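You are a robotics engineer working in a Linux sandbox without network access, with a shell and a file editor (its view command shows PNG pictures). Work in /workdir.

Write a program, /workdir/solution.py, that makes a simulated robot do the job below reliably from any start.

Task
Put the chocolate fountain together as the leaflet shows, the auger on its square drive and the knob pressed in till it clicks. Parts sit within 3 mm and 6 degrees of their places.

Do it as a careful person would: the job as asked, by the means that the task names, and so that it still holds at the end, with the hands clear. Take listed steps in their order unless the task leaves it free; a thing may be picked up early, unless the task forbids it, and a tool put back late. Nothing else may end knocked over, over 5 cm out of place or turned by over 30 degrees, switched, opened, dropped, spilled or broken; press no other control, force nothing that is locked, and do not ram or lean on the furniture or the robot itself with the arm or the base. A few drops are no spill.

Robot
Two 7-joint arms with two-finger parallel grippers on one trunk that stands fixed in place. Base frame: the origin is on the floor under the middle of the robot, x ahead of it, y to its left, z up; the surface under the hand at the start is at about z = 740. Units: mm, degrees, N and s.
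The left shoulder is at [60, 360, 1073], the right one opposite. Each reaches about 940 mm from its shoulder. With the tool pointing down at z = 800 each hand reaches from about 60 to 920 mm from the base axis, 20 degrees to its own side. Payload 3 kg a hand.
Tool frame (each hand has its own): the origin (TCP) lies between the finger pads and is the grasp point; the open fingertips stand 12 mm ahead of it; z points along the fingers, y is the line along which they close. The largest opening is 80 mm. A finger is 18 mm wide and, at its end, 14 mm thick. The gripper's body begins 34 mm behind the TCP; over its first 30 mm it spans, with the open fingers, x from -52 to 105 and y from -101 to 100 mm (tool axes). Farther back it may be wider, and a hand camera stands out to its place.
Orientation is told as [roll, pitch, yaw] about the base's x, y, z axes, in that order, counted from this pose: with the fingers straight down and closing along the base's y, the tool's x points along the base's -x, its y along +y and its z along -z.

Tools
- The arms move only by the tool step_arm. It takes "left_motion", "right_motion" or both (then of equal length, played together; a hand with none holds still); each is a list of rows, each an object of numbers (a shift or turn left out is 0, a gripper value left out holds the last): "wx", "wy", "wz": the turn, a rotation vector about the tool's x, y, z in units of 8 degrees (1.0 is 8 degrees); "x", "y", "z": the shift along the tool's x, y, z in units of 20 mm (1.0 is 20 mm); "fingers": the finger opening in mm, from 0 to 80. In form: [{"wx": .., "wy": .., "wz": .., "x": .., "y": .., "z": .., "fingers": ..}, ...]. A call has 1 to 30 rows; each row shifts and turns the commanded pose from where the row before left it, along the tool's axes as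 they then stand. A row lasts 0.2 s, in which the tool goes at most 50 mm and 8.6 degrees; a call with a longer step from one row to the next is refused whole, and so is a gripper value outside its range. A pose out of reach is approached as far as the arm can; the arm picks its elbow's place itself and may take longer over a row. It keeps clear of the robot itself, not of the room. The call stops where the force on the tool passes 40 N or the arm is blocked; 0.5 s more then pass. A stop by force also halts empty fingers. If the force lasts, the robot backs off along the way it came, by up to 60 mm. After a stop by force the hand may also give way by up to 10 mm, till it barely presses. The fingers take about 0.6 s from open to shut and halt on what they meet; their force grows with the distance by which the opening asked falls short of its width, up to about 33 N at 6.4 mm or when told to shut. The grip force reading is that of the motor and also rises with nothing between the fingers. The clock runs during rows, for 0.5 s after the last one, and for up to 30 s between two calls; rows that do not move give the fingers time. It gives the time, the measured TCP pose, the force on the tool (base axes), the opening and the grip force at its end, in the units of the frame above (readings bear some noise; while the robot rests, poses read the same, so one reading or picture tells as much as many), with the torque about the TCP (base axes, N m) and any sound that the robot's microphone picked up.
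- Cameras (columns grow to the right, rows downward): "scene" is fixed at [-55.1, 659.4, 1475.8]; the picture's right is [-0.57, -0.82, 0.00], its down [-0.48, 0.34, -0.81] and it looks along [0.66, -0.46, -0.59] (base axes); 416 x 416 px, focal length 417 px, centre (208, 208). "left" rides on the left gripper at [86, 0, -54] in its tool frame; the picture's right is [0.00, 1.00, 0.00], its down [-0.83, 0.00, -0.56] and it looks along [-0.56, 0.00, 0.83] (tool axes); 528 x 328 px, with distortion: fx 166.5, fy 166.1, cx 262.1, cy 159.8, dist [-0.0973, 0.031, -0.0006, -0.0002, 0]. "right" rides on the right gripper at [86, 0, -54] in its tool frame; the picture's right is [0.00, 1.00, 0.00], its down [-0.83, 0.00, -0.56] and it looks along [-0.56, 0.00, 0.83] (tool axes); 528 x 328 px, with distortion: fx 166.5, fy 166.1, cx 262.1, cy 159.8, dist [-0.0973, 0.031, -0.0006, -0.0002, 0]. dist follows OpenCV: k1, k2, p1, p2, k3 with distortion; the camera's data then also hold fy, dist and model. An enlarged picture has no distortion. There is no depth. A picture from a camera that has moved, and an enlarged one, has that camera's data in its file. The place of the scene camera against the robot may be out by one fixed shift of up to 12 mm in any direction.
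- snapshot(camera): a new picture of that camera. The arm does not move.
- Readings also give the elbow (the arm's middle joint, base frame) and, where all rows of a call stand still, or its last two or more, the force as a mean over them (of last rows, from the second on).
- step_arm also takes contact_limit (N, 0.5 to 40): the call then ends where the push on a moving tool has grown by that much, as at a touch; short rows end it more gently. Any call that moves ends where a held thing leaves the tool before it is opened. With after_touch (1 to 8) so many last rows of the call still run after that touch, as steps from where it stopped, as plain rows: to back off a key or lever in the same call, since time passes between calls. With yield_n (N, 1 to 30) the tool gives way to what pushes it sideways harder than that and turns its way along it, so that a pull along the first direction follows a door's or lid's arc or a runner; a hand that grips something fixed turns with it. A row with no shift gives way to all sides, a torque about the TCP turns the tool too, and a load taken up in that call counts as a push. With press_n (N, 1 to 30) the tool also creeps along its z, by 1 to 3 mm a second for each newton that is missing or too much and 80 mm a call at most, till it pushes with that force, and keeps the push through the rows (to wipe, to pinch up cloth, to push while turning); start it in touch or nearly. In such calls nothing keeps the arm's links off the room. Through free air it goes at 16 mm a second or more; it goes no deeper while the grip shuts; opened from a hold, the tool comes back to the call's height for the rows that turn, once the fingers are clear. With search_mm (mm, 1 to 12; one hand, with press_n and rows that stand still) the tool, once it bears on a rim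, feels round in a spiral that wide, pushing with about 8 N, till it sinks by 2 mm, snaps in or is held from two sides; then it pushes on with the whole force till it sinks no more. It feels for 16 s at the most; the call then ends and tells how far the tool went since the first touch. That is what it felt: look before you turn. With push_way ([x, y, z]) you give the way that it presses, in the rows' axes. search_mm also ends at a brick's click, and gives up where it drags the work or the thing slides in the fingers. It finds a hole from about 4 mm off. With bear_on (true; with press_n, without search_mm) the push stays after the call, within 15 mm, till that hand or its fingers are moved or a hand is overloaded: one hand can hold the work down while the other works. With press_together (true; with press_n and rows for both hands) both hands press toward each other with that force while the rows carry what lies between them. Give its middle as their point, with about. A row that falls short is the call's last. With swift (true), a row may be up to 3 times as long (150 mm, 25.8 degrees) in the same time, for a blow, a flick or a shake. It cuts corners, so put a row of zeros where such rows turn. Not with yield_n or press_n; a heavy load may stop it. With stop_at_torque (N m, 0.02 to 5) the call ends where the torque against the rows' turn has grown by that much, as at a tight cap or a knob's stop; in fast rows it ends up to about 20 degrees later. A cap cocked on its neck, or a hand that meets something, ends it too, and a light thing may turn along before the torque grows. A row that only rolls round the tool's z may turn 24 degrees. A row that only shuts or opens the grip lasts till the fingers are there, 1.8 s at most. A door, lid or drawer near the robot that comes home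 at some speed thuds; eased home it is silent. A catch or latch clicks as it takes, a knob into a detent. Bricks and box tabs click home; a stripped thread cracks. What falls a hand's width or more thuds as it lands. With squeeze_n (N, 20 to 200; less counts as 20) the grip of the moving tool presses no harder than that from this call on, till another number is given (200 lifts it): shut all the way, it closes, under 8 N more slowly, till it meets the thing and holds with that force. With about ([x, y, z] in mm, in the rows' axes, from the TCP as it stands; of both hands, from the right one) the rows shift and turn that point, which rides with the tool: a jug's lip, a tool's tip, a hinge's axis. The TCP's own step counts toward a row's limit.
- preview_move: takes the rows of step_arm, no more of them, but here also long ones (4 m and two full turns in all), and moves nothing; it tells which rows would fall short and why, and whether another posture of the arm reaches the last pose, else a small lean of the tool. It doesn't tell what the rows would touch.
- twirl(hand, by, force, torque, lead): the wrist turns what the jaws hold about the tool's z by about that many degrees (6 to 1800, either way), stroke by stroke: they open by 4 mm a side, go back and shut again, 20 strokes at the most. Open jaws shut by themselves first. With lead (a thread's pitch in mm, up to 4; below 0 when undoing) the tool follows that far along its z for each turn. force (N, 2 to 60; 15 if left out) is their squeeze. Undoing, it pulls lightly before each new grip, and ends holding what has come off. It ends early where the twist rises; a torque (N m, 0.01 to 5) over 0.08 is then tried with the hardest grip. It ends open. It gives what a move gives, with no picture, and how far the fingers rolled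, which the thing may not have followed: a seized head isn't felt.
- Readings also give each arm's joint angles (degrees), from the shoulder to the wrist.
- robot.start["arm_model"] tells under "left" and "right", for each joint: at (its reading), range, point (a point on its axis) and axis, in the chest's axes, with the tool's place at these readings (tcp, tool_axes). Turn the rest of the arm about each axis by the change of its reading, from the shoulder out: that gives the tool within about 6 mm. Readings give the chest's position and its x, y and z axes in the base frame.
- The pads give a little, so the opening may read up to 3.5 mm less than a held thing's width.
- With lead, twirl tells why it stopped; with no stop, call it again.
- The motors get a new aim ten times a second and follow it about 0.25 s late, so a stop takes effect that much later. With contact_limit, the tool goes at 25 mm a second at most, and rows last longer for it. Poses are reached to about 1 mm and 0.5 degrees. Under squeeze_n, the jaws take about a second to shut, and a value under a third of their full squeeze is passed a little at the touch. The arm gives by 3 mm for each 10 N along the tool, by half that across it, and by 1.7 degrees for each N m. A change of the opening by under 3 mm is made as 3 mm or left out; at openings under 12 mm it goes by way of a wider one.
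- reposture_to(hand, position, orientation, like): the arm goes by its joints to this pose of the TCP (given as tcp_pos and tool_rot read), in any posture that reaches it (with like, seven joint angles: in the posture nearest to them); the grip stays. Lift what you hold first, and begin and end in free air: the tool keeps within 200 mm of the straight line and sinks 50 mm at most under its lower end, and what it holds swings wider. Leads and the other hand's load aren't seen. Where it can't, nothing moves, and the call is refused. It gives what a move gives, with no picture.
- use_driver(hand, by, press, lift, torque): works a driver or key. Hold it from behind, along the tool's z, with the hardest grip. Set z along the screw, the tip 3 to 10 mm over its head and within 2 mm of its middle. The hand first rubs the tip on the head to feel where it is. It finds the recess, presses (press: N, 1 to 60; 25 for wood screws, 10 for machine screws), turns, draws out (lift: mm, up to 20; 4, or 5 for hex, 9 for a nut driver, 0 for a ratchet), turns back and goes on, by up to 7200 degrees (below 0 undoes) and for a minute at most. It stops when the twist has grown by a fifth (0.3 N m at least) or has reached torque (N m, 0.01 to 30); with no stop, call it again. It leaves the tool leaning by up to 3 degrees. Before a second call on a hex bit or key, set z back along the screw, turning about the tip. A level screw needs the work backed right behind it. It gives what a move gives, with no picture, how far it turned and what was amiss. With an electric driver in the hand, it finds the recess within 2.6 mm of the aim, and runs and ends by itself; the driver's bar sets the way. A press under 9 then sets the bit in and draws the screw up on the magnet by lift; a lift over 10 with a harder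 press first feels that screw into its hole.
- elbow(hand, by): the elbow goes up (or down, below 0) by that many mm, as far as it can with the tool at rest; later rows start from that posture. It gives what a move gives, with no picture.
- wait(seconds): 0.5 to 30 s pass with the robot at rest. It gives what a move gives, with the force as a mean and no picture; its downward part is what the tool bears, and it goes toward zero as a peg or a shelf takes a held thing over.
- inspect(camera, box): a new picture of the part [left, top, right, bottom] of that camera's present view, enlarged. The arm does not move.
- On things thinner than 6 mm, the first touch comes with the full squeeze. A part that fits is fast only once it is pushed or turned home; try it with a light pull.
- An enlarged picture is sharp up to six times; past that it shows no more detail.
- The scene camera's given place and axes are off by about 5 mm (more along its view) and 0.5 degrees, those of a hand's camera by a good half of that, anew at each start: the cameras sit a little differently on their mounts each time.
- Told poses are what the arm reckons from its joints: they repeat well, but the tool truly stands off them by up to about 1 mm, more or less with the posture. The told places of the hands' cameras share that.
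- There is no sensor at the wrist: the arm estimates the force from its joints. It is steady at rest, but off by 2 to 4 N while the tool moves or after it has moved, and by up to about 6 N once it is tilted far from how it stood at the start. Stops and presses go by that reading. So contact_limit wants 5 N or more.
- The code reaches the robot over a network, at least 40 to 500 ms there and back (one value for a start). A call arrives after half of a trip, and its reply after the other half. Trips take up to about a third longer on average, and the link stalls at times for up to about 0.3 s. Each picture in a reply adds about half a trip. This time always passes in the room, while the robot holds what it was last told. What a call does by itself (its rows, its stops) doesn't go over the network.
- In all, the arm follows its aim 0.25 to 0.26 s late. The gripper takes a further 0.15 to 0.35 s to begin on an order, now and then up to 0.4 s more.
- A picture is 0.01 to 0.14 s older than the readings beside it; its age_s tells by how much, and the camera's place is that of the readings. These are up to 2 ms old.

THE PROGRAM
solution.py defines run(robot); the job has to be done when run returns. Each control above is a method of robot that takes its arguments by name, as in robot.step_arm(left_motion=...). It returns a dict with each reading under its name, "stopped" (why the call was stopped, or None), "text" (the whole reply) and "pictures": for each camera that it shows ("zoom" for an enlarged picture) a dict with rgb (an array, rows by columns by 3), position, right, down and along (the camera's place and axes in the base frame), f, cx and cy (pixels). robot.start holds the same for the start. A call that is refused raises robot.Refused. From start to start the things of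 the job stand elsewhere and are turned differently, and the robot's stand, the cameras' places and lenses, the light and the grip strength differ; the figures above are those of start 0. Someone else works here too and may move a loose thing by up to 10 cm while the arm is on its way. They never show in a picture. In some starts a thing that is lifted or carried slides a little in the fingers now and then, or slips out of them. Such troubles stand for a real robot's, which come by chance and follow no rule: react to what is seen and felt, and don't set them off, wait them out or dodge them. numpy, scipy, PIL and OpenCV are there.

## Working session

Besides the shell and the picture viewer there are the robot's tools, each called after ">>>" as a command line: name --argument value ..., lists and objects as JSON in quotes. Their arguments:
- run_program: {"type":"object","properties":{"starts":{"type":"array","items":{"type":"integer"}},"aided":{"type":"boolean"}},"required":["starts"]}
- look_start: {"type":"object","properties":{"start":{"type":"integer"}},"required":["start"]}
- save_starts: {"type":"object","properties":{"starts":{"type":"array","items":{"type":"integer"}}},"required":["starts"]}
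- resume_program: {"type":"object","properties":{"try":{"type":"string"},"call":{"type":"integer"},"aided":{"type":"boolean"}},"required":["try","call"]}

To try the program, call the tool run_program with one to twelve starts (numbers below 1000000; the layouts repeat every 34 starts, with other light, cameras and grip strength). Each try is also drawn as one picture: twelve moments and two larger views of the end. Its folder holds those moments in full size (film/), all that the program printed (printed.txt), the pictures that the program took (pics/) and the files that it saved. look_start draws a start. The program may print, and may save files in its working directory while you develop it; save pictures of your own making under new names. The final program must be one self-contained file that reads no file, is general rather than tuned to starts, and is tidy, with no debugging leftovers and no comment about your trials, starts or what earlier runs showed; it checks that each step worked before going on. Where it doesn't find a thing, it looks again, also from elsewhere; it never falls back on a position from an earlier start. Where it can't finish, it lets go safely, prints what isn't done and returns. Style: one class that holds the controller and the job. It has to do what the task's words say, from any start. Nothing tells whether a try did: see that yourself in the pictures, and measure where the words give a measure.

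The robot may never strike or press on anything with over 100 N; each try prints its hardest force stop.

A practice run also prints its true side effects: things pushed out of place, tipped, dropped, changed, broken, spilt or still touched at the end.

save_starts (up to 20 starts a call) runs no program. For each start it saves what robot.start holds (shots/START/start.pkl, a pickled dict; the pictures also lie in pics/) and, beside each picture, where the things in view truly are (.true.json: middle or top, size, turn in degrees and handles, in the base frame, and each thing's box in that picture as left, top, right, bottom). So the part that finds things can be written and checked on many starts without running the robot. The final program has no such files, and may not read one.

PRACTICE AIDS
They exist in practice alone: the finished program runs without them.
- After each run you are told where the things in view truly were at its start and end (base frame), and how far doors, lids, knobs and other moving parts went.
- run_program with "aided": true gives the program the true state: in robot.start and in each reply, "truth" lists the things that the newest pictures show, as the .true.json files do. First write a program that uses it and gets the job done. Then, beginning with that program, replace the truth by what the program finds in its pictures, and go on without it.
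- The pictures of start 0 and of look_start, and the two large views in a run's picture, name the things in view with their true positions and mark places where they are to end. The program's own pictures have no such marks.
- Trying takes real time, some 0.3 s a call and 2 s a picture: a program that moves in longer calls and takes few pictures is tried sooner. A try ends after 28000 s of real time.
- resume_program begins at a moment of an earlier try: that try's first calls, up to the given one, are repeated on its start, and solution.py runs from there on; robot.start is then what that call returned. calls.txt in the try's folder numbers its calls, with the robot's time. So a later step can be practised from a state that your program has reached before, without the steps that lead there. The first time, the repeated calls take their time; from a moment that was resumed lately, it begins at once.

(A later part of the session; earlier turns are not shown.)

```bash
cd /workdir; cat src/c_vis.py src/d_mot.py
```

```text
    # ---- pictures ----

    @staticmethod
    def camera_frame(picture):
        u, _, vt = np.linalg.svd(np.stack([picture[axis] for axis in ("right", "down", "along")], 1))
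        frame = frame_at(picture["position"])
        frame[:3, :3] = u @ vt
        return frame

    @staticmethod
    def project(view, points):
        x, y, z = np.moveaxis(local(view["frame"], points), -1, 0)
        z = np.maximum(z, 1.0)
        x, y = x / z, y / z
        if view.get("dist") is not None:
            k1, k2, p1, p2, _ = view["dist"]
            square = np.minimum(x * x + y * y, 6.0)
            bulge = 1 + square * (k1 + k2 * square)
            x, y = (x * bulge + 2 * p1 * x * y + p2 * (square + 2 * x * x),
                    y * bulge + 2 * p2 * x * y + p1 * (square + 2 * y * y))
        return np.stack([view["cx"] - 0.5 + view["f"] * x, view["cy"] - 0.5 + view.get("fy", view["f"]) * y], -1)

    def develop(self, hand, picture):
        """A picture with its true camera frame and its colour gradients."""
        told = self.camera_frame(picture)
        view = dict(picture, told=told, frame=told @ self.trim[hand], hand=hand,
                    tool=self.tool(hand), opening=self.opening(hand))
        view["tone"] = 16 * np.sqrt(picture["rgb"].astype(np.float32) + 4)
        smooth = cv2.GaussianBlur(view["tone"], (0, 0), 1.0)
        view["slope"] = [cv2.Sobel(smooth, cv2.CV_32F, dx, 1 - dx) / 8 for dx in (1, 0)]
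        view["noise"] = max(0.8, 3 * float(np.median(np.abs(view["slope"][0]))))
        return view

    def wide_view(self, hand):
        return self.develop(hand, self.robot.snapshot(camera=hand)["pictures"][hand])

    def close_view(self, hand, points, margin):
        """An enlarged picture that holds the points and margin mm around them, or None."""
        lens = self.lens_at(hand, self.pose(hand))
        around = np.vstack([np.eye(3)[:2], -np.eye(3)[:2]]) * margin
        pixels = self.project(lens, (points[:, None] + around).reshape(-1, 3))
        size = np.array(lens["rgb"].shape[1::-1])
        middle = (pixels.min(0) + pixels.max(0)) / 2
        half = np.maximum(np.ptp(pixels, axis=0) / 2 + 2, size / 12)
        low, high = np.clip(middle - half, 0, size).astype(int), np.clip(middle + half, 0, size).astype(int)
        if (high - low).min() < 20:
            return None
        reply = self.robot.inspect(camera=hand, box=[int(v) for v in (*low, *high)])
        return self.develop(hand, reply["pictures"]["zoom"])

    def outline(self, name, eye):
        """A thing's edges from an eye in its frame: rows of point, tangent, outward step and colour."""
        def edge(points, outward, colour):
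            outward, colour = (np.broadcast_to(v, points.shape) for v in (outward, colour))
            return np.hstack([points, unit(np.gradient(points, axis=0)), outward, colour])

        if name == "leaflet":
            slope = np.array([np.tan(LEAFLET_LEAN), 0, 1]) * LEAFLET_TOP
            ends = np.array([[0, -LEAFLET_HALF, 1], [0, LEAFLET_HALF, 1]])
            return np.vstack([edge(np.linspace(*ends, 22), [-1, 0, 0], BRIGHT_IN)] +
                             [edge(np.linspace(end, end + 0.3 * slope, 16), unit(end), BRIGHT_IN) for end in ends])
        shape, edges = SHAPES[name], []
        bearing, away = np.arctan2(eye[1], eye[0]), np.hypot(eye[0], eye[1])

        def spokes(turn):
            return np.stack([np.cos(turn), np.sin(turn), np.zeros_like(turn)], -1)

        for radius, z, colour in shape.get("rings", []) + (shape.get("under", []) if eye[2] < 0 else []):
            out = spokes(np.linspace(0, 2 * np.pi, int(np.clip(2.5 * radius, 28, 72)), endpoint=False))
            edges.append(edge(radius * out + z * UP, out, colour))
        for half, z, colour in shape.get("squares", ()):
            for out in spokes(np.arange(4) * np.pi / 2):
                across = np.linspace(-0.85, 0.85, 14)[:, None] * np.cross(UP, out)
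                edges.append(edge(half * (out + across) + z * UP, out, colour))
        for radius, low, high, colour in shape.get("walls", ()):
            if away > 1.2 * radius:
                heights = np.linspace(low + 1, high - 1, int(np.clip((high - low) / 1.3, 6, 16)))[:, None]
                for out in spokes(bearing + np.array([-1, 1]) * np.arccos(radius / away)):
                    edges.append(edge(radius * out + heights * UP, out, colour))
        if "flight" in shape:
            radius, top, lead = shape["flight"]
            turn = np.radians(np.arange(-2460, 0, 12.0))
            flight = edge(radius * spokes(turn) + (top + lead * turn[:, None] / (2 * np.pi)) * UP, spokes(turn), ANY)
            edges.append(flight[np.abs(np.cos(turn - bearing)) < 0.6])
        edges = np.vstack(edges)
        return self.silhouette(name, edges, eye) if "silhouette" in shape else edges

    def silhouette(self, name, edges, eye):
        """Those edges that have the thing on one side only, with its colour against the ground."""
        rays = unit(edges[:, :3] - eye)
        side = unit(np.cross(rays, edges[:, 3:6]))
        line = edges[:, None, :3] + np.arange(-45, 45, 1.0)[:, None] * rays[:, None]
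        plus, minus = (self.distance(name, np.eye(4), line + step * side[:, None]).min(1) for step in (1, -1))
        edges[:, 6:9], edges[:, 9:] = side * np.sign(plus - minus)[:, None], SHAPES[name]["silhouette"]
        return edges[np.maximum(plus, minus) > 0.7]

    def in_sight(self, view, points, solids):
        """Which points neither the solids nor the hand's own fingers hide."""
        rays = view["frame"][:3, 3] - points
        steps = np.r_[np.arange(1.2, 30, 1.2), np.arange(30, 260, 3.0)]
        length = np.linalg.norm(rays, axis=1, keepdims=True)
        samples = points[:, None] + rays[:, None] * np.minimum(steps / length, 0.9)[..., None]
        clear = np.ones(len(points), bool)
        for name, frame in solids.items():
            clear &= self.distance(name, frame, samples).min(1) > -0.45
        near = points[:, None] + rays[:, None] * (1 - np.minimum(np.arange(60, 150, 3.0) / length, 1))[..., None]
        x, y, z = np.moveaxis(local(view["tool"], near), -1, 0)
        side = np.abs(y) - view["opening"] / 2
        finger = (np.abs(x) < 11) & (z < 13.5) & (side > np.where(z > -9, -1, 6)) & (side < np.where(z > -9, 16, 28))
        palm = (np.abs(x) < 22) & (z < -33) & (np.abs(y) < 105)
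        pixels = self.project(view, points)
        inside = ((pixels > 4) & (pixels < np.array(view["rgb"].shape[1::-1]) - 5)).all(1)
        return clear & inside & ~(finger | palm).any(1)

    def solids(self, view, name, frame):
        """The thing at this frame, with all else that could stand before it."""
        solids = {other: at for other, at in self.place.items() if other in self.stack or not self.astray(other)}
        if name in self.stack and name in solids:
            solids.update({other: shifted(solids[other], (frame - solids[name])[:3, 3] * [1, 1, 0]) for other in self.stack})
        if view["hand"] in self.held:
            load, grip = self.load(view["hand"])
            solids[load] = view["tool"] @ grip
        solids[name] = frame
        if name == "leaflet":
            del solids[name]
        eye, middle = view["frame"][:2, 3], frame[:2, 3]
        reach = np.linalg.norm(eye - middle) + 170
        return {other: at for other, at in solids.items() if other == "leaflet"
                or np.linalg.norm(at[:2, 3] - eye) + np.linalg.norm(at[:2, 3] - middle) < reach + 90}

    def edges(self, name, frame, view):
        """The visible edge points with pixel, outward normal in the picture and colour."""
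        rows = self.outline(name, local(frame, view["frame"][:3, 3]))
        points = carry(frame, rows[:, :3])
        keep = self.in_sight(view, points, self.solids(view, name, frame))
        rows, points = rows[keep], points[keep]
        pixels = self.project(view, points)
        tangent, outward = (self.project(view, points + 0.1 * rows[:, k:k + 3] @ frame[:3, :3].T) - pixels
                            for k in (3, 6))
        normals = unit(tangent[:, ::-1] * [1, -1])
        normals *= np.where((normals * outward).sum(1, keepdims=True) < 0, -1, 1)
        return points, pixels, normals, rows[:, 9:]

    @staticmethod
    def contrast(view, pixels, normals, colours):
        """How strongly the picture changes across each edge at the pixels (samples, edges, 2)."""
        spots = np.ascontiguousarray(pixels, np.float32)
        dx, dy = (cv2.remap(slope, spots, None, cv2.INTER_LINEAR) for slope in view["slope"])
        nx, ny, colours = (v.astype(np.float32) for v in (normals[:, :1], normals[:, 1:], colours))
        across, along = dx * nx + dy * ny, dx * ny - dy * nx
        strength = np.where(colours.any(1), (across * colours).sum(-1), np.sqrt((across ** 2).mean(-1)))
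        return np.maximum(strength - 0.7 * np.sqrt((along ** 2).mean(-1)), 0)

    def scan(self, name, view, frame, shifts):
        """How well the thing's edges match at each shift of the frame, from 0 to 1."""
        points, _, normals, colours = self.edges(name, frame, view)
        if not len(points):
            return np.zeros(len(shifts))
        keep = slice(None, None, 1 + len(points) // 110)
        pixels = self.project(view, points[keep] + shifts[:, None])
        strength = self.contrast(view, pixels, normals[keep], colours[keep])
        return (strength / (strength + 3 * view["noise"])).sum(1) / max(strength.shape[1], 25)

    def refine(self, name, view, frame, freedom, pivot=None):
        """Draw the frame onto the edges; gives it with the share of edge points that were met.

        freedom is how far it may be off, along and about its own axes or those of the frame pivot.
        """
        pivot = frame if pivot is None else pivot
        first, change, prior = frame, np.zeros(6), np.diag(1 / np.square(freedom))
        for window in (5.0, 3.5, 2.5, 2.5, 2.5):
            points, pixels, normals, colours = self.edges(name, frame, view)
            if len(points) < 12:
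                return first, 0.0
            pull = np.stack([((self.project(view, points + 0.1 * axis) - pixels) * normals).sum(1) * 10
                             for axis in pivot[:3, :3].T], 1)
            scale = max(1.0, 0.25 * float(np.median(np.linalg.norm(pull, axis=1))))
            steps = np.linspace(-window, window, 41)
            strength = self.contrast(view, pixels + scale * steps[:, None, None] * normals, normals, colours)
            peak = (strength >= np.roll(strength, 1, 0)) & (strength > np.roll(strength, -1, 0))
            peak[[0, -1]] = False
            worth = peak * strength * np.exp(-(steps[:, None] / window) ** 2)
            found = worth.max(0) > view["noise"]
            if found.sum() < 12:
                return first, 0.0
            misses = steps[worth.argmax(0)][found]
            slopes = np.hstack([pull, np.radians(np.cross(local(pivot, points), pull))])[found] / scale
            step = np.zeros(6)
            for _ in range(6):
                weight = 40 / len(misses) / (1 + ((misses - slopes @ step) / (0.3 * window)) ** 2) ** 2
                step = np.linalg.solve(slopes.T @ (weight[:, None] * slopes) + prior,
                                       slopes.T @ (weight * misses) - prior @ change)
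            change += step
            frame = pivot @ frame_at(change[:3], *change[:2:-1]) @ np.linalg.inv(pivot) @ first
        return frame, (np.abs(misses) < 1.1).sum() / max(len(points), 40)

    def seek(self, name, view, frames, reach, freedom, axes=None, pivot=None, stiffness=0.0):
        """The best fit within reach of any of the frames, searching along two axes (x and y if None).

        stiffness is what each degree counts against a fit that leans from the middle one of the frames.
        """
        def merit(fit):
            match = self.scan(name, view, fit[0], np.zeros((1, 3)))[0]
            return match + 0.3 * fit[1] - stiffness * lean(np.linalg.inv(frames[len(frames) // 2]) @ fit[0])

        eye, axes = view["frame"][:3, 3], np.eye(3)[:2] if axes is None else axes
        ray = carry(frames[0], self.outline(name, local(frames[0], eye))[:, :3].mean(0)) - eye
        stride = max(2.2 * np.linalg.norm(ray) / view["f"], reach / 28)
        line = np.arange(-(reach // stride), reach // stride + 1) * stride
        shifts = np.array(list(itertools.product(line, line))) @ axes
        scores = np.array([self.scan(name, view, frame, shifts) for frame in frames])
        starts = [shifted(frames[k], shifts[scores[k].argmax()]) for k in np.argsort(-scores.max(1))[:6]]
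        fits = [self.refine(name, view, frame, freedom, pivot) for frame in starts + [frames[len(frames) // 2]]]
        if min(freedom[:3]) > 1:
            best = max(fits, key=merit)[0]
            fits += [self.refine(name, view, shifted(best, depth * unit(ray)), freedom, pivot) for depth in (-4, -2, 2, 4)]
        return max(fits, key=merit)

    def support(self, name, frame, view):
        """How much of a thing's outline is met, counting only the direction in which that is least."""
        _, pixels, normals, colours = self.edges(name, frame, view)
        around = pixels + np.array([-1.5, 0, 1.5])[:, None, None] * normals
        met = normals[self.contrast(view, around, normals, colours).max(0) > view["noise"]]
        return np.linalg.eigvalsh(met.T @ met)[0] / len(self.outline(name, local(frame, view["frame"][:3, 3])))

    def darkness(self, name, frame, view):
        """The share of a thing's outline that is in sight and has it darker than all around."""
        points, pixels, normals, _ = self.edges(name, frame, view)
        if len(points) < 12:
            return 0.0
        per_mm = view["f"] / np.linalg.norm(points.mean(0) - view["frame"][:3, 3])
        grey = cv2.GaussianBlur(view["rgb"].mean(2).astype(np.float32), (0, 0), 0.5 * per_mm)
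        inside, outside = (cv2.remap(grey, np.float32(pixels + step * per_mm * normals)[None], None,
                                     cv2.INTER_LINEAR, borderMode=cv2.BORDER_REPLICATE)[0] for step in (-2, 4))
        dark = (inside < 0.9 * outside) & (inside < 0.8 * np.median(outside))
        return dark.sum() / len(self.outline(name, local(frame, view["frame"][:3, 3])))

    def sweep(self, name, view, level, tilt):
        """Frames level mm over the table at which a wide picture shows the thing's marks, best first."""
        shape, cell = (LYING if 0 < tilt < 180 else SHAPES)[name], 2.0
        length = shape.get("length", 0)
        yaws = range(0, 180, 6) if length else [0]
        axes = np.arange(250, 1120, cell), view["frame"][1, 3] + np.arange(-400, 400, cell)
        grid = np.stack(np.meshgrid(*axes, indexing="ij"), -1)
        size = grid.shape[:2]
        total = np.zeros((len(yaws), *size), np.float32)
        for radius, z, colour in shape.get("marks", ()):
            height = TABLE + level + (height_of(name) - z if tilt == 180 else z)
            pixels = self.project(view, np.dstack([grid, np.full(size, height)]))
            plane = cv2.remap(view["tone"], np.float32(pixels), None, cv2.INTER_LINEAR, borderMode=cv2.BORDER_REPLICATE)
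            plane = plane @ np.float32(colour if any(colour) else DARK_IN)
            plane = cv2.GaussianBlur(plane, (0, 0), shape.get("blur", 1.5) / cell)
            dx, dy = (cv2.Sobel(plane, cv2.CV_32F, 1 - k, k) / 8 for k in (1, 0))
            for (layer, yaw), step in itertools.product(zip(total, yaws), range(24)):
                turn = np.radians(yaw + 90 + 180 * step if length else 15 * step)
                c, s = np.float32([np.cos(turn), np.sin(turn)])
                across = dx * c + dy * s if any(colour) else np.abs(dx * c + dy * s)
                strength = np.maximum(across - 0.5 * np.abs(dx * s - dy * c), 0)
                x, y = (radius * np.array([c, s]) + length * (step / 23 - 0.5) * np.array([-s, c])) / cell
                layer += cv2.warpAffine(strength / (strength + 3), np.float32([[1, 0, -y], [0, 1, -x]]), size[::-1])
        best = total.max(0) / (24 * len(shape.get("marks", [0])))
        peaks = np.argwhere((best == cv2.dilate(best, np.ones((21, 21), np.uint8))) & (best > 0.3))
        return [shifted(resting(name, grid[i, j], yaws[total[:, i, j].argmax()], tilt), level * UP)
                for i, j in sorted(peaks, key=lambda peak: -best[tuple(peak)])]

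    # ---- readings and moves ----

    def pose(self, hand):
        roll, pitch, yaw = self.reading[hand + "_tool_rot"]
        return np.r_[self.reading[hand + "_tcp_pos"], roll, pitch, self.yaw[hand] + wrap(yaw - self.yaw[hand])]

    def tool(self, hand):
        return tool_frame(self.pose(hand))

    def opening(self, hand):
        return self.reading[hand + "_grip_width"]

    def command(self, hand, rows, **options):
        """Play the rows; gives why they stopped early, or None."""
        self.reading = self.robot.step_arm(**{hand + "_motion": rows}, **options)
        self.yaw[hand] = self.pose(hand)[5]
        heard = [line for line in self.reading["text"].splitlines() if "heard" in line]
        self.clicked |= any("snap" in line or "click" in line for line in heard)
        if hand in self.held and (self.opening(hand) < self.held[hand]["width"] - 5
                                  or "left the tool" in (self.reading["stopped"] or "")):
            name = self.held[hand]["name"]
            self.let_go(hand, fallen=True)
            raise RuntimeError(f"the {name} slipped out of the fingers")
        return self.reading["stopped"]

    def let_go(self, hand, fallen=False):
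        """Open the fingers and rise. Over the fountain's middle the load counts as on it, else as on the table."""
        held = self.held.pop(hand)
        name, frame = held["name"], self.tool(hand) @ held["grip"]
        if np.linalg.norm((frame - self.place["base"])[:2, 3]) < 15 and not lies(frame):
            self.turned[name] = yaw_of(frame)
            self.stack.append(name)
            self.restack(self.place["base"][:3, 3])
        else:
            self.keep(name, settled(name, frame))
            self.fallen.discard(name)
            if fallen:
                self.fallen.add(name)
                self.lost.add(name)
        self.fingers(hand, held["width"] + RELEASE + 2)
        self.rise(hand, 45)
        self.fingers(hand, OPEN)

    def fingers(self, hand, opening):
        self.command(hand, [{"fingers": float(min(opening, OPEN))}, {}, {}])

    def glide(self, hand, goal, stride=40.0, **options):
        """Move straight to a pose; gives why it stopped early, or None."""
        poses = self.path([self.pose(hand), goal], stride, 7.0)
        for leg in np.array_split(poses, -(-len(poses) // 24)):
            frames = tool_frames(np.vstack([self.pose(hand), leg]))
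            steps = np.linalg.inv(frames[:-1]) @ frames[1:]
            turns = Rotation.from_matrix(steps[:, :3, :3]).as_rotvec(degrees=True)
            rows = [dict(zip(("x", "y", "z", "wx", "wy", "wz"), map(float, numbers)))
                    for numbers in np.hstack([steps[:, :3, 3] / 20, turns / 8])]
            stopped = self.command(hand, rows + [{}], **options)
            if stopped:
                return stopped
        return None

    def move(self, hand, goal, stride=40.0, **options):
        """Move straight through free air, and make sure of having arrived."""
        for _ in range(3):
            stopped = self.glide(hand, goal, stride, **options)
            if stopped:
                raise RuntimeError(f"the {hand} arm was stopped: {stopped}")
            miss = np.abs(self.pose(hand) - goal)
            if miss[:3].max() < 4 and miss[3:].max() < 2:
                return
        raise RuntimeError(f"the {hand} arm fell short")

    def settle(self, hand, goal, tolerance, tip=(0, 0, 0)):
        """Move to a pose near by, and trim it till the tool's point tip is in place."""
        if np.abs(self.pose(hand) - goal).max() > 1.5:
            self.move(hand, goal, 15.0)
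        for _ in range(4):
            miss = carry(tool_frame(goal), tip) - carry(self.tool(hand), tip)
            if np.linalg.norm(miss[:2]) < tolerance and abs(miss[2]) < 1:
                break
            self.move(hand, moved(self.pose(hand), 0.8 * miss))

    def rise(self, hand, height):
        self.move(hand, moved(self.pose(hand), height * UP), 15.0)

    def retreat(self, hand):
        """Go straight up above all that stands on the table, drawing the arm in where it must."""
        pose = self.pose(hand)
        inward = unit(np.r_[self.shoulder[hand][:2] - pose[:2], 0])
        for pull in range(0, 200, 20):
            goal = moved(pose, max(1020 - self.lowest(hand), 0) * UP + pull * inward)
            if self.posture(hand, goal)[1][0] > 0:
                return self.move(hand, goal, 25.0)
        return self.rise(hand, 50)

    def load(self, hand):
        return (self.held[hand]["name"], self.held[hand]["grip"]) if hand in self.held else None

    def lowest(self, hand):
        """The height of the load's lowest point, or else of the grasp point."""
        points = self.skin(*self.load(hand)) if hand in self.held else np.zeros((1, 3))
        return carry(self.tool(hand), points)[:, 2].min()

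    def route(self, hand, goal):
        """Corners of a short and roomy way to the goal, or None; a load goes up first, and then across."""
        start = self.pose(hand)
        scale = np.array([1, 1, 1, 3, 3, 3])

        def gaps(poses):
            return self.room(hand, poses, self.opening(hand), self.load(hand), far=self.pose(OTHER[hand]))

        ends, top, nodes = gaps([start, goal]), max(start[2], goal[2]), []
        if ends[1] < 1:
            return None
        for end in (start, goal, (start + goal) / 2):
            inward = unit(self.shoulder[hand][:2] - end[:2])
            heights = [end[2] + 45, top, top + 60, max(top + 120, 980), max(top + 120, 1090)]
            nodes += [np.r_[end[:2] + pull * inward, height, tilt * end[3:5], end[5]]
                      for height, pull, tilt in itertools.product(heights, (0, 110), (0, 1))]
        nodes += [moved(start, [35 * x, 35 * y, 10]) for x, y in itertools.product((-1, 0, 1), repeat=2)]
        nodes = np.unique(np.round(nodes), axis=0)
        nodes = np.vstack([start, goal, nodes[gaps(nodes) > 8]])
        legs, low = nodes[:, None] - nodes, np.minimum.outer(nodes[:, 2], nodes[:, 2]) < top - 30
        cost = np.linalg.norm(legs * scale, axis=-1) + 80
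        cost += 3 * (hand in self.held) * low * np.linalg.norm(legs[..., :2], axis=-1)
        tried = set()
        while True:
            length, before = dijkstra(cost, indices=0, return_predecessors=True)
            if length[1] == np.inf:
                return None
            way = [1]
            while way[0]:
                way.insert(0, before[way[0]])
            if tried >= set(zip(way, way[1:])):
                return nodes[way[1:]]
            for leg in set(zip(way, way[1:])) - tried:
                poses = self.path(nodes[list(leg)])
                near = np.min([gap - 3 + 0.25 * np.linalg.norm(poses[:, :3] - end[:3], axis=1)
                               for gap, end in zip(ends, (start, goal))], axis=0)
                found = gaps(poses)
                blocked = (found < np.minimum(near, 8)).any()
                cost[leg] += np.inf if blocked else 0.55 * max((np.minimum(near, 35) - found).max(), 0) ** 2
                tried.add(leg)

    def travel(self, hand, goal):
        way = self.route(hand, goal)
        if way is None:
            self.retreat(hand)
            way = self.route(hand, goal)
        if way is None:
            raise RuntimeError(f"no free way for the {hand} arm")
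        for corner in way:
            if np.abs(corner - self.pose(hand)).max() > 2:
                self.move(hand, corner, 30.0 if hand in self.held else 45.0)
                self.raise_elbow(hand)

    def raise_elbow(self, hand):
        """Bring the elbow back up to where the plans take it to be."""
        for _ in range(4):
            height = self.reading[hand + "_elbow"][2]
            if height > self.posture(hand, self.pose(hand))[0][0, 0, 2] - 8:
                return
            self.reading = self.robot.elbow(hand=hand, by=300)
            if self.reading["stopped"] or self.reading[hand + "_elbow"][2] < height + 2:
                return

    def contorted(self, hand):
        """Whether the upper arm has rolled over, so that it reaches less than the plans reckon."""
        return abs(self.reading[hand + "_joint angles"][2]) > 90

    def park(self, hand):
        if np.abs(PARK[hand] - self.pose(hand)).max() > 20:
            self.travel(hand, PARK[hand])
        if self.contorted(hand):
            position, orientation = PARK[hand].reshape(2, 3).tolist()
            self.reading = self.robot.reposture_to(hand=hand, position=position, orientation=orientation, like=PARK_JOINTS)
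```

```bash
cd /workdir; cat src/e_look.py src/f_plan.py
```

```text
    # ---- finding things ----

    def lens_at(self, hand, pose):
        """What the hand's camera would be at this pose."""
        tool = tool_frame(pose)
        return dict(self.lens[hand], frame=tool @ self.mount[hand] @ self.trim[hand], hand=hand, tool=tool,
                    opening=self.opening(hand))

    def measure(self, hand, name, frames, reach, freedom, **search):
        """Fit a thing near any of the frames in a new enlarged picture; gives its frame, or None."""
        lens = self.lens_at(hand, self.pose(hand))
        points = np.vstack([self.edges(name, frame, lens)[0] for frame in frames[::1 + len(frames) // 5]])
        view = self.close_view(hand, points, reach + 3) if len(points) > 15 else None
        if view is None:
            return None
        frame, quality = self.seek(name, view, frames, reach, freedom, **search)
        if quality < SHAPES[name].get("enough", 0.5):
            return None
        self.proof[name] = dict(view, quality=quality)
        return frame

    def sight(self, hand, name, guess, reach):
        """Fit a thing that rests near the frame guess; gives its frame, or None."""
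        if lies(guess):
            rolls = range(0, 360, 45) if "flight" in SHAPES[name] else [0]
            frames = [spun(tipped(name, guess, turn), roll) for turn in LYING[name]["turns"] for roll in rolls]
        elif name in self.fallen and name in self.lost and name not in ("auger", "column"):
            frames = [tipped(name, guess, 0, *tilt) for tilt in itertools.product((-24, -12, 0, 12, 24), repeat=2)]
        else:
            frames = [spun(guess, turn) for turn in SHAPES[name].get("turns", [0])]
        frame = self.measure(hand, name, frames, reach, self.freedom(hand, name, guess))
        return frame if frame is not None and self.genuine(hand, name, frame) else None

    def locate(self, hand, name, reach):
        """Measure a thing again, and keep its place; gives whether it is there."""
        frame = self.sight(hand, name, self.place[name], reach)
        if frame is not None:
            self.keep(name, frame)
        return frame is not None

    def freedom(self, hand, name, frame):
        """How far a resting thing may be off along and about its own axes."""
        askew = name in self.fallen and name not in self.stack and name != "knob"
        depth = 5 if askew or hand not in self.calibrated else 0.2 if name == "knob" else 1.2
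        tilt = 8 if askew else 0.01
        if lies(frame):
            return [depth, 4, 4, 10, tilt, 20 if name == "auger" else 0.01]
        return [4, 4, depth, tilt, tilt, 10 if SHAPES[name].get("square") else 0.01]

    def genuine(self, hand, name, frame):
        """Whether a fit is the thing itself.

        The knob must be dark. A thing that is sought must be in fair sight, inside no other and,
        if a tier, of no other size.
        """
        view, sought = self.proof[name], self.astray(name)
        if lies(frame) and name not in LYING:
            return False
        if sought and hand in self.calibrated and name not in self.stack:
            gaps = [self.distance(other, at, self.skin(name, frame)).min()
                    for other, at in self.place.items() if not self.astray(other)]
            if self.support(name, frame, view) < 0.1 or min(gaps, default=0) < -5:
                return False
        if name == "knob":
            return self.darkness(name, frame, view) > (0.65 if sought else 0.35)
        if name in TIERS and sought:
            freedom = self.freedom(hand, name, frame)
            return name == max(TIERS, key=lambda tier: self.seek(tier, view, [frame], 12, freedom)[1])
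        return True

    def pile(self, name):
        """A loose part, after the stand that it is on, if any."""
        on_stand = name == "auger" and name in self.place and name not in self.stack and not lies(self.place[name])
        return ["auger stand", name] if on_stand else [name]

    def keep(self, name, frame):
        """Note where a thing rests, and what stands on it or under it."""
        self.lost -= set(self.stack) if name in self.stack else {name}
        if name in self.stack:
            self.restack(frame[:3, 3] - self.level(name) * UP)
        elif name == "auger" and not lies(frame):
            self.place[name] = self.on_stand(yaw_of(frame))
        else:
            flat = settled(name, frame)
            askew = np.linalg.norm((frame - flat)[:3, 2]) > 0.08 or frame[2, 3] > flat[2, 3] + 5
            self.place[name] = frame if askew and name in self.fallen else flat
            if name in self.pile("auger")[:-1]:
                self.place["auger"] = self.on_stand(yaw_of(self.place["auger"]))

    def on_stand(self, yaw):
        """The auger's frame on its stand, turned as near to yaw as the square peg allows."""
        stand = shifted(self.place["auger stand"], STAND * UP)
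        return spun(stand, 90 * round((yaw - yaw_of(stand)) / 90))

    def astray(self, name):
        """Whether the thing, or what it stands on, has to be found again."""
        return bool(self.lost & set(self.stack if name in self.stack else self.pile(name)))

    def restack(self, foot):
        """Note the fountain, as far as it is built, as standing on this point."""
        for name in self.stack:
            self.place[name] = frame_at(foot + self.level(name) * UP, self.turned.get(name, 0))

    def level(self, name):
        return STEPS[name]["seat"] if name in STEPS and name in self.stack else 0

    def vacant(self, name, frame):
        """Whether the thing could be at this frame without being inside another."""
        point, share = middle_of(name, frame), 0.3 if name in self.fallen else 0.7
        for other, at in self.place.items():
            if other == "leaflet":
                gap = self.distance(other, at, point[None])[0]
            else:
                apart = np.linalg.norm((middle_of(other, at) - point)[:2])
                gap = apart - share * (radius_of(name) + radius_of(other))
            if gap < 0 and other != name and not self.astray(other):
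                return False
        return True

    def guesses(self, name, view):
        """Where a wide picture suggests the thing, standing or lying, each with the reach of a search."""
        if name == "auger":
            yield self.on_stand(0), 5
        tilts = tilts_of(name)[:None if self.calibrated else 1]
        for level, tilt in itertools.product(LEVELS if name in self.fallen else [self.level(name)], tilts):
            frames = [frame for frame in self.sweep(name, view, level, tilt)
                      if abs(frame[1, 3] - view["frame"][1, 3]) < 290 and self.vacant(name, frame)]
            for frame in frames[:4 if tilt and not level else 2]:
                yield frame, 35 if tilt and "length" in LYING[name] else 16

    def spot(self, hand, names):
        """Look for the things in a wide picture, and confirm each in an enlarged one."""
        view = self.wide_view(hand)
        if not self.calibrated:
            self.spot_leaflet(view)
        for name in names:
            best, quality = None, SURE
            for guess in self.guesses(name, view):
                frame = self.sight(hand, name, *guess)
                if frame is not None and self.proof[name]["quality"] > quality:
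                    best, quality = frame, self.proof[name]["quality"]
                if quality > SURE + 0.12 * (name in self.fallen):
                    break
            if best is not None:
                self.keep(name, best)

    def spot_leaflet(self, view):
        """Keep the best match so far of the leaflet's foot and sides, within the arms' reach."""
        tiles = [frame_at([x, view["frame"][1, 3] + y, TABLE]) for x in range(740, 1000, 105)
                 for y in range(-210, 211, 105)]
        frame, quality = self.seek("leaflet", view, tiles, 55, [9, 9, 5, 0.01, 0.01, 3])
        if quality > self.leaflet_match:
            self.place["leaflet"] = frame_at([*frame[:2, 3], TABLE], yaw_of(frame))
            self.leaflet_match = quality

    def survey(self, names, needed):
        """Look from one station after another till the needed things among the names are found."""
        stations = [(640, 140, 1050, 12), (640, 400, 1050, 12), (730, 270, 1090, 0), (520, 270, 1050, 12),
                    (730, 40, 1090, 0), (700, 500, 1090, 0), (480, 20, 1050, 20)]
        for number, (x, y, z, pitch) in enumerate(stations):
            for hand in sorted(set(SIDE) - set(self.held), key=lambda h: -abs(self.pose(h)[1])):
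                missing = [name for name in names if name in self.lost]
                if not set(missing) & set(needed) and (self.calibrated or number > (1 if self.leaflet_match > 0.75 else 3)):
                    return
                goal = np.array([x, y * SIDE[hand], z, 0, pitch, 0], float)
                goal[:2] += (0, 40, -40)[len(self.troubles) % 3]
                if self.route(hand, goal) is None:
                    self.park(OTHER[hand])
                if self.route(hand, goal) is not None:
                    self.travel(hand, goal)
                    self.spot(hand, missing)
        missing = [name for name in needed if name in self.lost]
        if missing:
            raise RuntimeError("can't find the " + ", ".join(missing))

    def find_again(self):
        """Look for the things that aren't where they were: first from above the hand, then from the stations."""
        names = [name for name in (*SOUGHT, "auger") if name in self.lost and name in self.place]
        if not names:
            return
        hand = self.active()
        self.retreat(hand)
        if hand in self.held:
            self.park(hand)
        else:
            self.spot(hand, names)
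        self.survey(names, names)

    def misgiving(self, poses):
        """How often trouble has come at about each of the poses."""
        return (np.abs(np.atleast_2d(poses)[:, None] - self.troubles) < [30, 30, 110, 10, 10, 25]).all(2).sum(1)

    def vantage(self, hand, point, back, yaw):
        """A roomy pose that has the point about back mm ahead of the fingers, turned near yaw."""
        poses, costs = [], []
        for turn, pitch, more in itertools.product(range(-180, 180, 15), (0, -15, 15, -30, 30), (0, 35, 80)):
            tool = frame_at(point, yaw + turn, pitch) @ DOWN @ frame_at(-(back + more) * UP)
            poses.append(self.pose_for(hand, tool))
            costs.append(abs(poses[-1][5] - yaw) + 1.5 * abs(pitch) + 0.8 * more)
        gaps = self.room(hand, poses, self.opening(hand), self.load(hand))
        if gaps.max() < 10:
            raise RuntimeError(f"the {hand} arm has no room to look")
        costs = costs + 8 * np.maximum(25 - gaps, 0) + 1000 * (gaps < 10) + 30 * self.misgiving(poses)
        return poses[int(np.argmin(costs))]

    def calibrate(self, hand):
        """Find how the camera sits on the hand, from views of the base's ring from several sides."""
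        self.park(OTHER[hand])
        sights, spread = [], np.array([4, 4, 6, 0.35, 0.35, 0.35])

        def misses(x):
            trim = frame_at(x[:3], *x[3:6])
            seen = np.array([carry(told @ trim, point) for told, point in sights])
            return np.r_[((seen - [*x[6:], TABLE + 58]) / [0.3, 0.3, 0.4]).ravel(), x[:6] / spread]

        for back, turn in ((190, 70), (55, 70), (55, -10), (190, -60), (55, -100), (90, -170)):
            ring = carry(self.place["base"], 58 * UP)
            self.travel(hand, self.vantage(hand, ring, back, self.azimuth(hand, ring) + turn * SIDE[hand]))
            lens = self.lens_at(hand, self.pose(hand))["frame"]
            depths = [0] if sights else [-8, -4, 0, 4, 8]
            frames = [shifted(self.place["base"], depth * unit(ring - lens[:3, 3])) for depth in depths]
            frame = self.measure(hand, "base", frames, 12, [6, 6, 6, 0.01, 0.01, 0.01])
            if frame is None:
                continue
            view = self.proof["base"]
            sights.append((view["told"], local(view["frame"], carry(frame, 58 * UP))))
            fit = least_squares(misses, np.r_[np.zeros(6), ring[:2]], loss="soft_l1", f_scale=2.0)
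            self.trim[hand] = frame_at(fit.x[:3], *fit.x[3:6])
            self.restack(np.r_[fit.x[6:], TABLE])
        if len(sights) < 4 or np.abs(fit.fun).max() > 8:
            self.lost.add("base")
            raise RuntimeError(f"the {hand} camera's views of the base disagree")
        self.calibrated.add(hand)
        self.find_drive(hand)
        for name, view in list(self.proof.items()):
            if view["hand"] == hand and name not in self.stack and name in self.place:
                view["frame"] = view["told"] @ self.trim[hand]
                guess = self.place[name]
                frame, quality = self.seek(name, view, [guess], 10, self.freedom(hand, name, guess))
                if quality > SHAPES[name].get("enough", 0.5):
                    self.keep(name, frame)

    def find_drive(self, hand):
        """Measure how the square drive is turned; gives whether it could be made out."""
        frames = [frame_at(self.place["base"][:3, 3], yaw) for yaw in SHAPES["drive"]["turns"]]
        frame = self.measure(hand, "drive", frames, 2, [1, 1, 0.3, 0.01, 0.01, 5])
        if frame is not None:
            self.turned["base"] = yaw_of(frame)
            self.keep("base", frame)
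        return frame is not None
    # ---- planning a grip ----

    def grips(self, name, pitch, final):
        """Tool frames that take the thing at this pitch, each with the thing's width and a cost.

        Only a final grip has to serve for putting the thing on.
        """
        frame, step = self.place[name], STEPS[name]
        if upset(frame):
            frame, step = frame @ frame_at(height_of(name) * UP, 0, 180), UPSET_CROWN
        depth = 6 * np.cos(np.radians(pitch)) + 9 * abs(np.sin(np.radians(pitch)))
        if not lies(frame):
            tools = [(frame @ frame_at((step["tip"] + depth) * UP, yaw - yaw_of(frame))
                      @ frame_at([short * np.sign(pitch), 0, 0], 0, pitch) @ GRIP, short)
                     for yaw in range(-180, 180, 15) for short in ([0] if final else [0, 7])]
            return [(tool, step["width"], short + 60 * abs(tool[2, 1])) for tool, short in tools]
        grips, shape, places = [], SHAPES[name], LYING[name]["shifts"][0]
        radius, height = np.array(shape.get("hull", shape["profile"])).T
        choices = [(LYING[name]["hold"], 0, 0)] if final else itertools.product(*LYING[name]["shifts"])
        for along, skew, roll in choices:
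            sin, cos = np.sin(np.radians(skew)), abs(np.cos(np.radians(skew)))
            near = height > along - 17 if "length" in LYING[name] and name != "auger" else height >= 0
            sides = np.r_[(along - height) * sin - radius * cos, (along - height) * sin + radius * cos][np.r_[near, near]]
            width, centre = np.ptp(sides), carry(frame, along * UP)
            over = max(2 + depth + (width / 2 + 19) * abs(np.sin(np.radians(roll))), centre[2] - TABLE)
            level = frame_at([*centre[:2], TABLE + over], heading(frame[:3, 2]) + skew)
            tool = level @ frame_at([0, sides.min() + width / 2, 0], 0, pitch, roll) @ GRIP
            cost = 0.3 * abs(wrap(skew, 90)) + 3 * abs(sin) + 0.4 * abs(roll) + 0.3 * abs(along - np.mean(places))
            grips.append((tool, round(width), 0 if final else cost))
        return grips

    def best_pick(self, hand, name, pitch, final=True):
        """The roomiest way for this hand to take the thing at this pitch, or None."""
        picks = []
        for (tool, width, cost), spare in itertools.product(self.grips(name, pitch, final), STEPS[name].get("spares", [18])):
            pose, opening = self.pose_for(hand, tool), min(width + spare, OPEN)
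            gap = self.room(hand, pose, opening, skip=[name], floor=20)[0]
            if gap > 2:
                above = [moved(pose, height * UP) for height in (12, 25, 45, LOOK)]
                gap = min(gap, self.room(hand, above, opening, skip=[name], floor=20).min(), self.room(hand, above[-1])[0] + 1)
            if gap > 2:
                merit = min(gap, 22) + 0.3 * spare - 0.25 * abs(pitch) - cost - self.strain(hand, pose)
                picks.append(dict(name=name, hand=hand, pose=pose, width=width, merit=merit, opening=opening,
                                  grip=np.linalg.inv(tool) @ self.place[name]))
        return max(picks, key=lambda pick: pick["merit"], default=None)

    def strain(self, hand, pose):
        """A cost for joints near their limits, a twisted wrist and a pose like those that met with trouble."""
        cramp, twist = max(30 - self.posture(hand, pose)[1][0], 0), abs(pose[5] - self.azimuth(hand, pose))
        return 0.35 * cramp + 0.03 * twist + 6 * self.misgiving(pose)[0]

    def best_put(self, hand, name, grip, width):
        """The best pose that holds the part on its seat, with the height over its seat where it is let go."""
        step, best = STEPS[name], None
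        heights = np.r_[0:12:2, 12:step["entry"] - step["seat"] + HOVER + 8:4.0]
        yaws = self.turned["base"] + np.arange(0, 360, 90) if name == "auger" else range(0, 360, 15)
        for yaw in yaws:
            pose = self.pose_for(hand, self.seat(name, yaw) @ np.linalg.inv(grip))
            gaps = self.room(hand, np.array([moved(pose, height * UP) for height in heights]), width + RELEASE)
            gaps = np.minimum.accumulate(gaps[::-1])[::-1]
            low = int(np.argmax(gaps > 1.5))
            if gaps[low] > 1.5 and heights[low] <= step.get("slides", 0):
                around = self.room(hand, moved(pose, heights[low] * UP), OPEN, skip=self.stack)[0]
                merit = min(around, 25) - self.strain(hand, moved(pose, heights[-1] * UP))
                if best is None or merit > best["merit"]:
                    best = dict(pose=pose, slide=heights[low], merit=merit)
        return best

    def seat(self, name, yaw):
        return frame_at(self.place["base"][:3, 3] + STEPS[name]["seat"] * UP, yaw)

    def plan(self, name, puts=None):
        """The best grip that serves both to take the part and to put it on, or None."""
        if upset(self.place[name]):
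            return None
        plans, puts = [], {} if puts is None else puts
        pitches = RIGHTING if lies(self.place[name]) else STEPS[name].get("pitches", PITCHES)
        for hand, pitch in itertools.product(SIDE, pitches):
            pick = puts.get((hand, pitch), True) and self.best_pick(hand, name, pitch)
            if pick and (hand, pitch) not in puts:
                puts[hand, pitch] = self.best_put(hand, name, pick["grip"], pick["width"])
            if pick and puts[hand, pitch]:
                plans.append(dict(pick, merit=pick["merit"] + puts[hand, pitch]["merit"]))
        return max(plans, key=lambda plan: plan["merit"], default=None)

    def plan_shift(self, name):
        """The best grip by which to shift the part on the table, and to tip it if it is upset; or None."""
        picks = []
        for pitches in (RIGHTING, PITCHES) if upset(self.place[name]) else (PITCHES,):
            picks = picks or list(filter(None, (self.best_pick(hand, name, pitch, final=False)
                                                for hand in SIDE for pitch in pitches)))
        return max(picks, key=lambda pick: pick["merit"], default=None)

    def free_spot(self, hand):
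        """A pose that sets the load down where it can then be taken for the fountain; if upset, on its side."""
        name, grip = self.load(hand)
        rest = self.held[hand]["rest"]
        if name == "auger" and not lies(rest):
            poses = [self.pose_for(hand, self.on_stand(yaw) @ np.linalg.inv(grip)) for yaw in range(0, 360, 90)]
            return poses[int(np.argmax(self.room(hand, poses)))]
        tilted = tool_frame([0, 0, 0, 0, -30, 0]) @ grip
        if upset(rest) and lean(tilted) < 110:
            rest = shifted(tilted, (TABLE - self.skin(name, tilted)[:, 2].min()) * UP)
        centred = shifted(rest, -middle_of(name, rest) * [1, 1, 0])
        spots = np.array([(x, y, TABLE + 10) for x in range(360, 760, 40) for y in range(-440, 441, 40)], float)
        clear = np.min([self.distance(other, frame, spots, "hull", radius_of(name))
                        for other, frame in self.place.items()], axis=0)
        worth = np.minimum(clear, 120) - np.linalg.norm(spots - self.pose(hand)[:3], axis=1) / 8
        best, puts = (-np.inf, None), {}
        for number in [k for k in np.argsort(-worth) if clear[k] > 35][:60]:
            plan = None
            for yaw in range(0, 360, 30):
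                frame = frame_at(spots[number] * [1, 1, 0], yaw) @ centred
                pose = self.pose_for(hand, frame @ np.linalg.inv(grip))
                if self.room(hand, [moved(pose, height * UP) for height in (9, LOOK)], floor=20).min() < 10:
                    continue
                if lies(rest) or plan is None:
                    self.place[name] = frame
                    plan = self.plan(name, puts) or dict(merit=-100)
                    del self.place[name]
                best = max(best, (plan["merit"] - self.strain(hand, pose), pose), key=lambda choice: choice[0])
            if best[0] > 30:
                break
        if best[1] is None:
            raise RuntimeError(f"no place to set the {name} down")
        return best[1]
```

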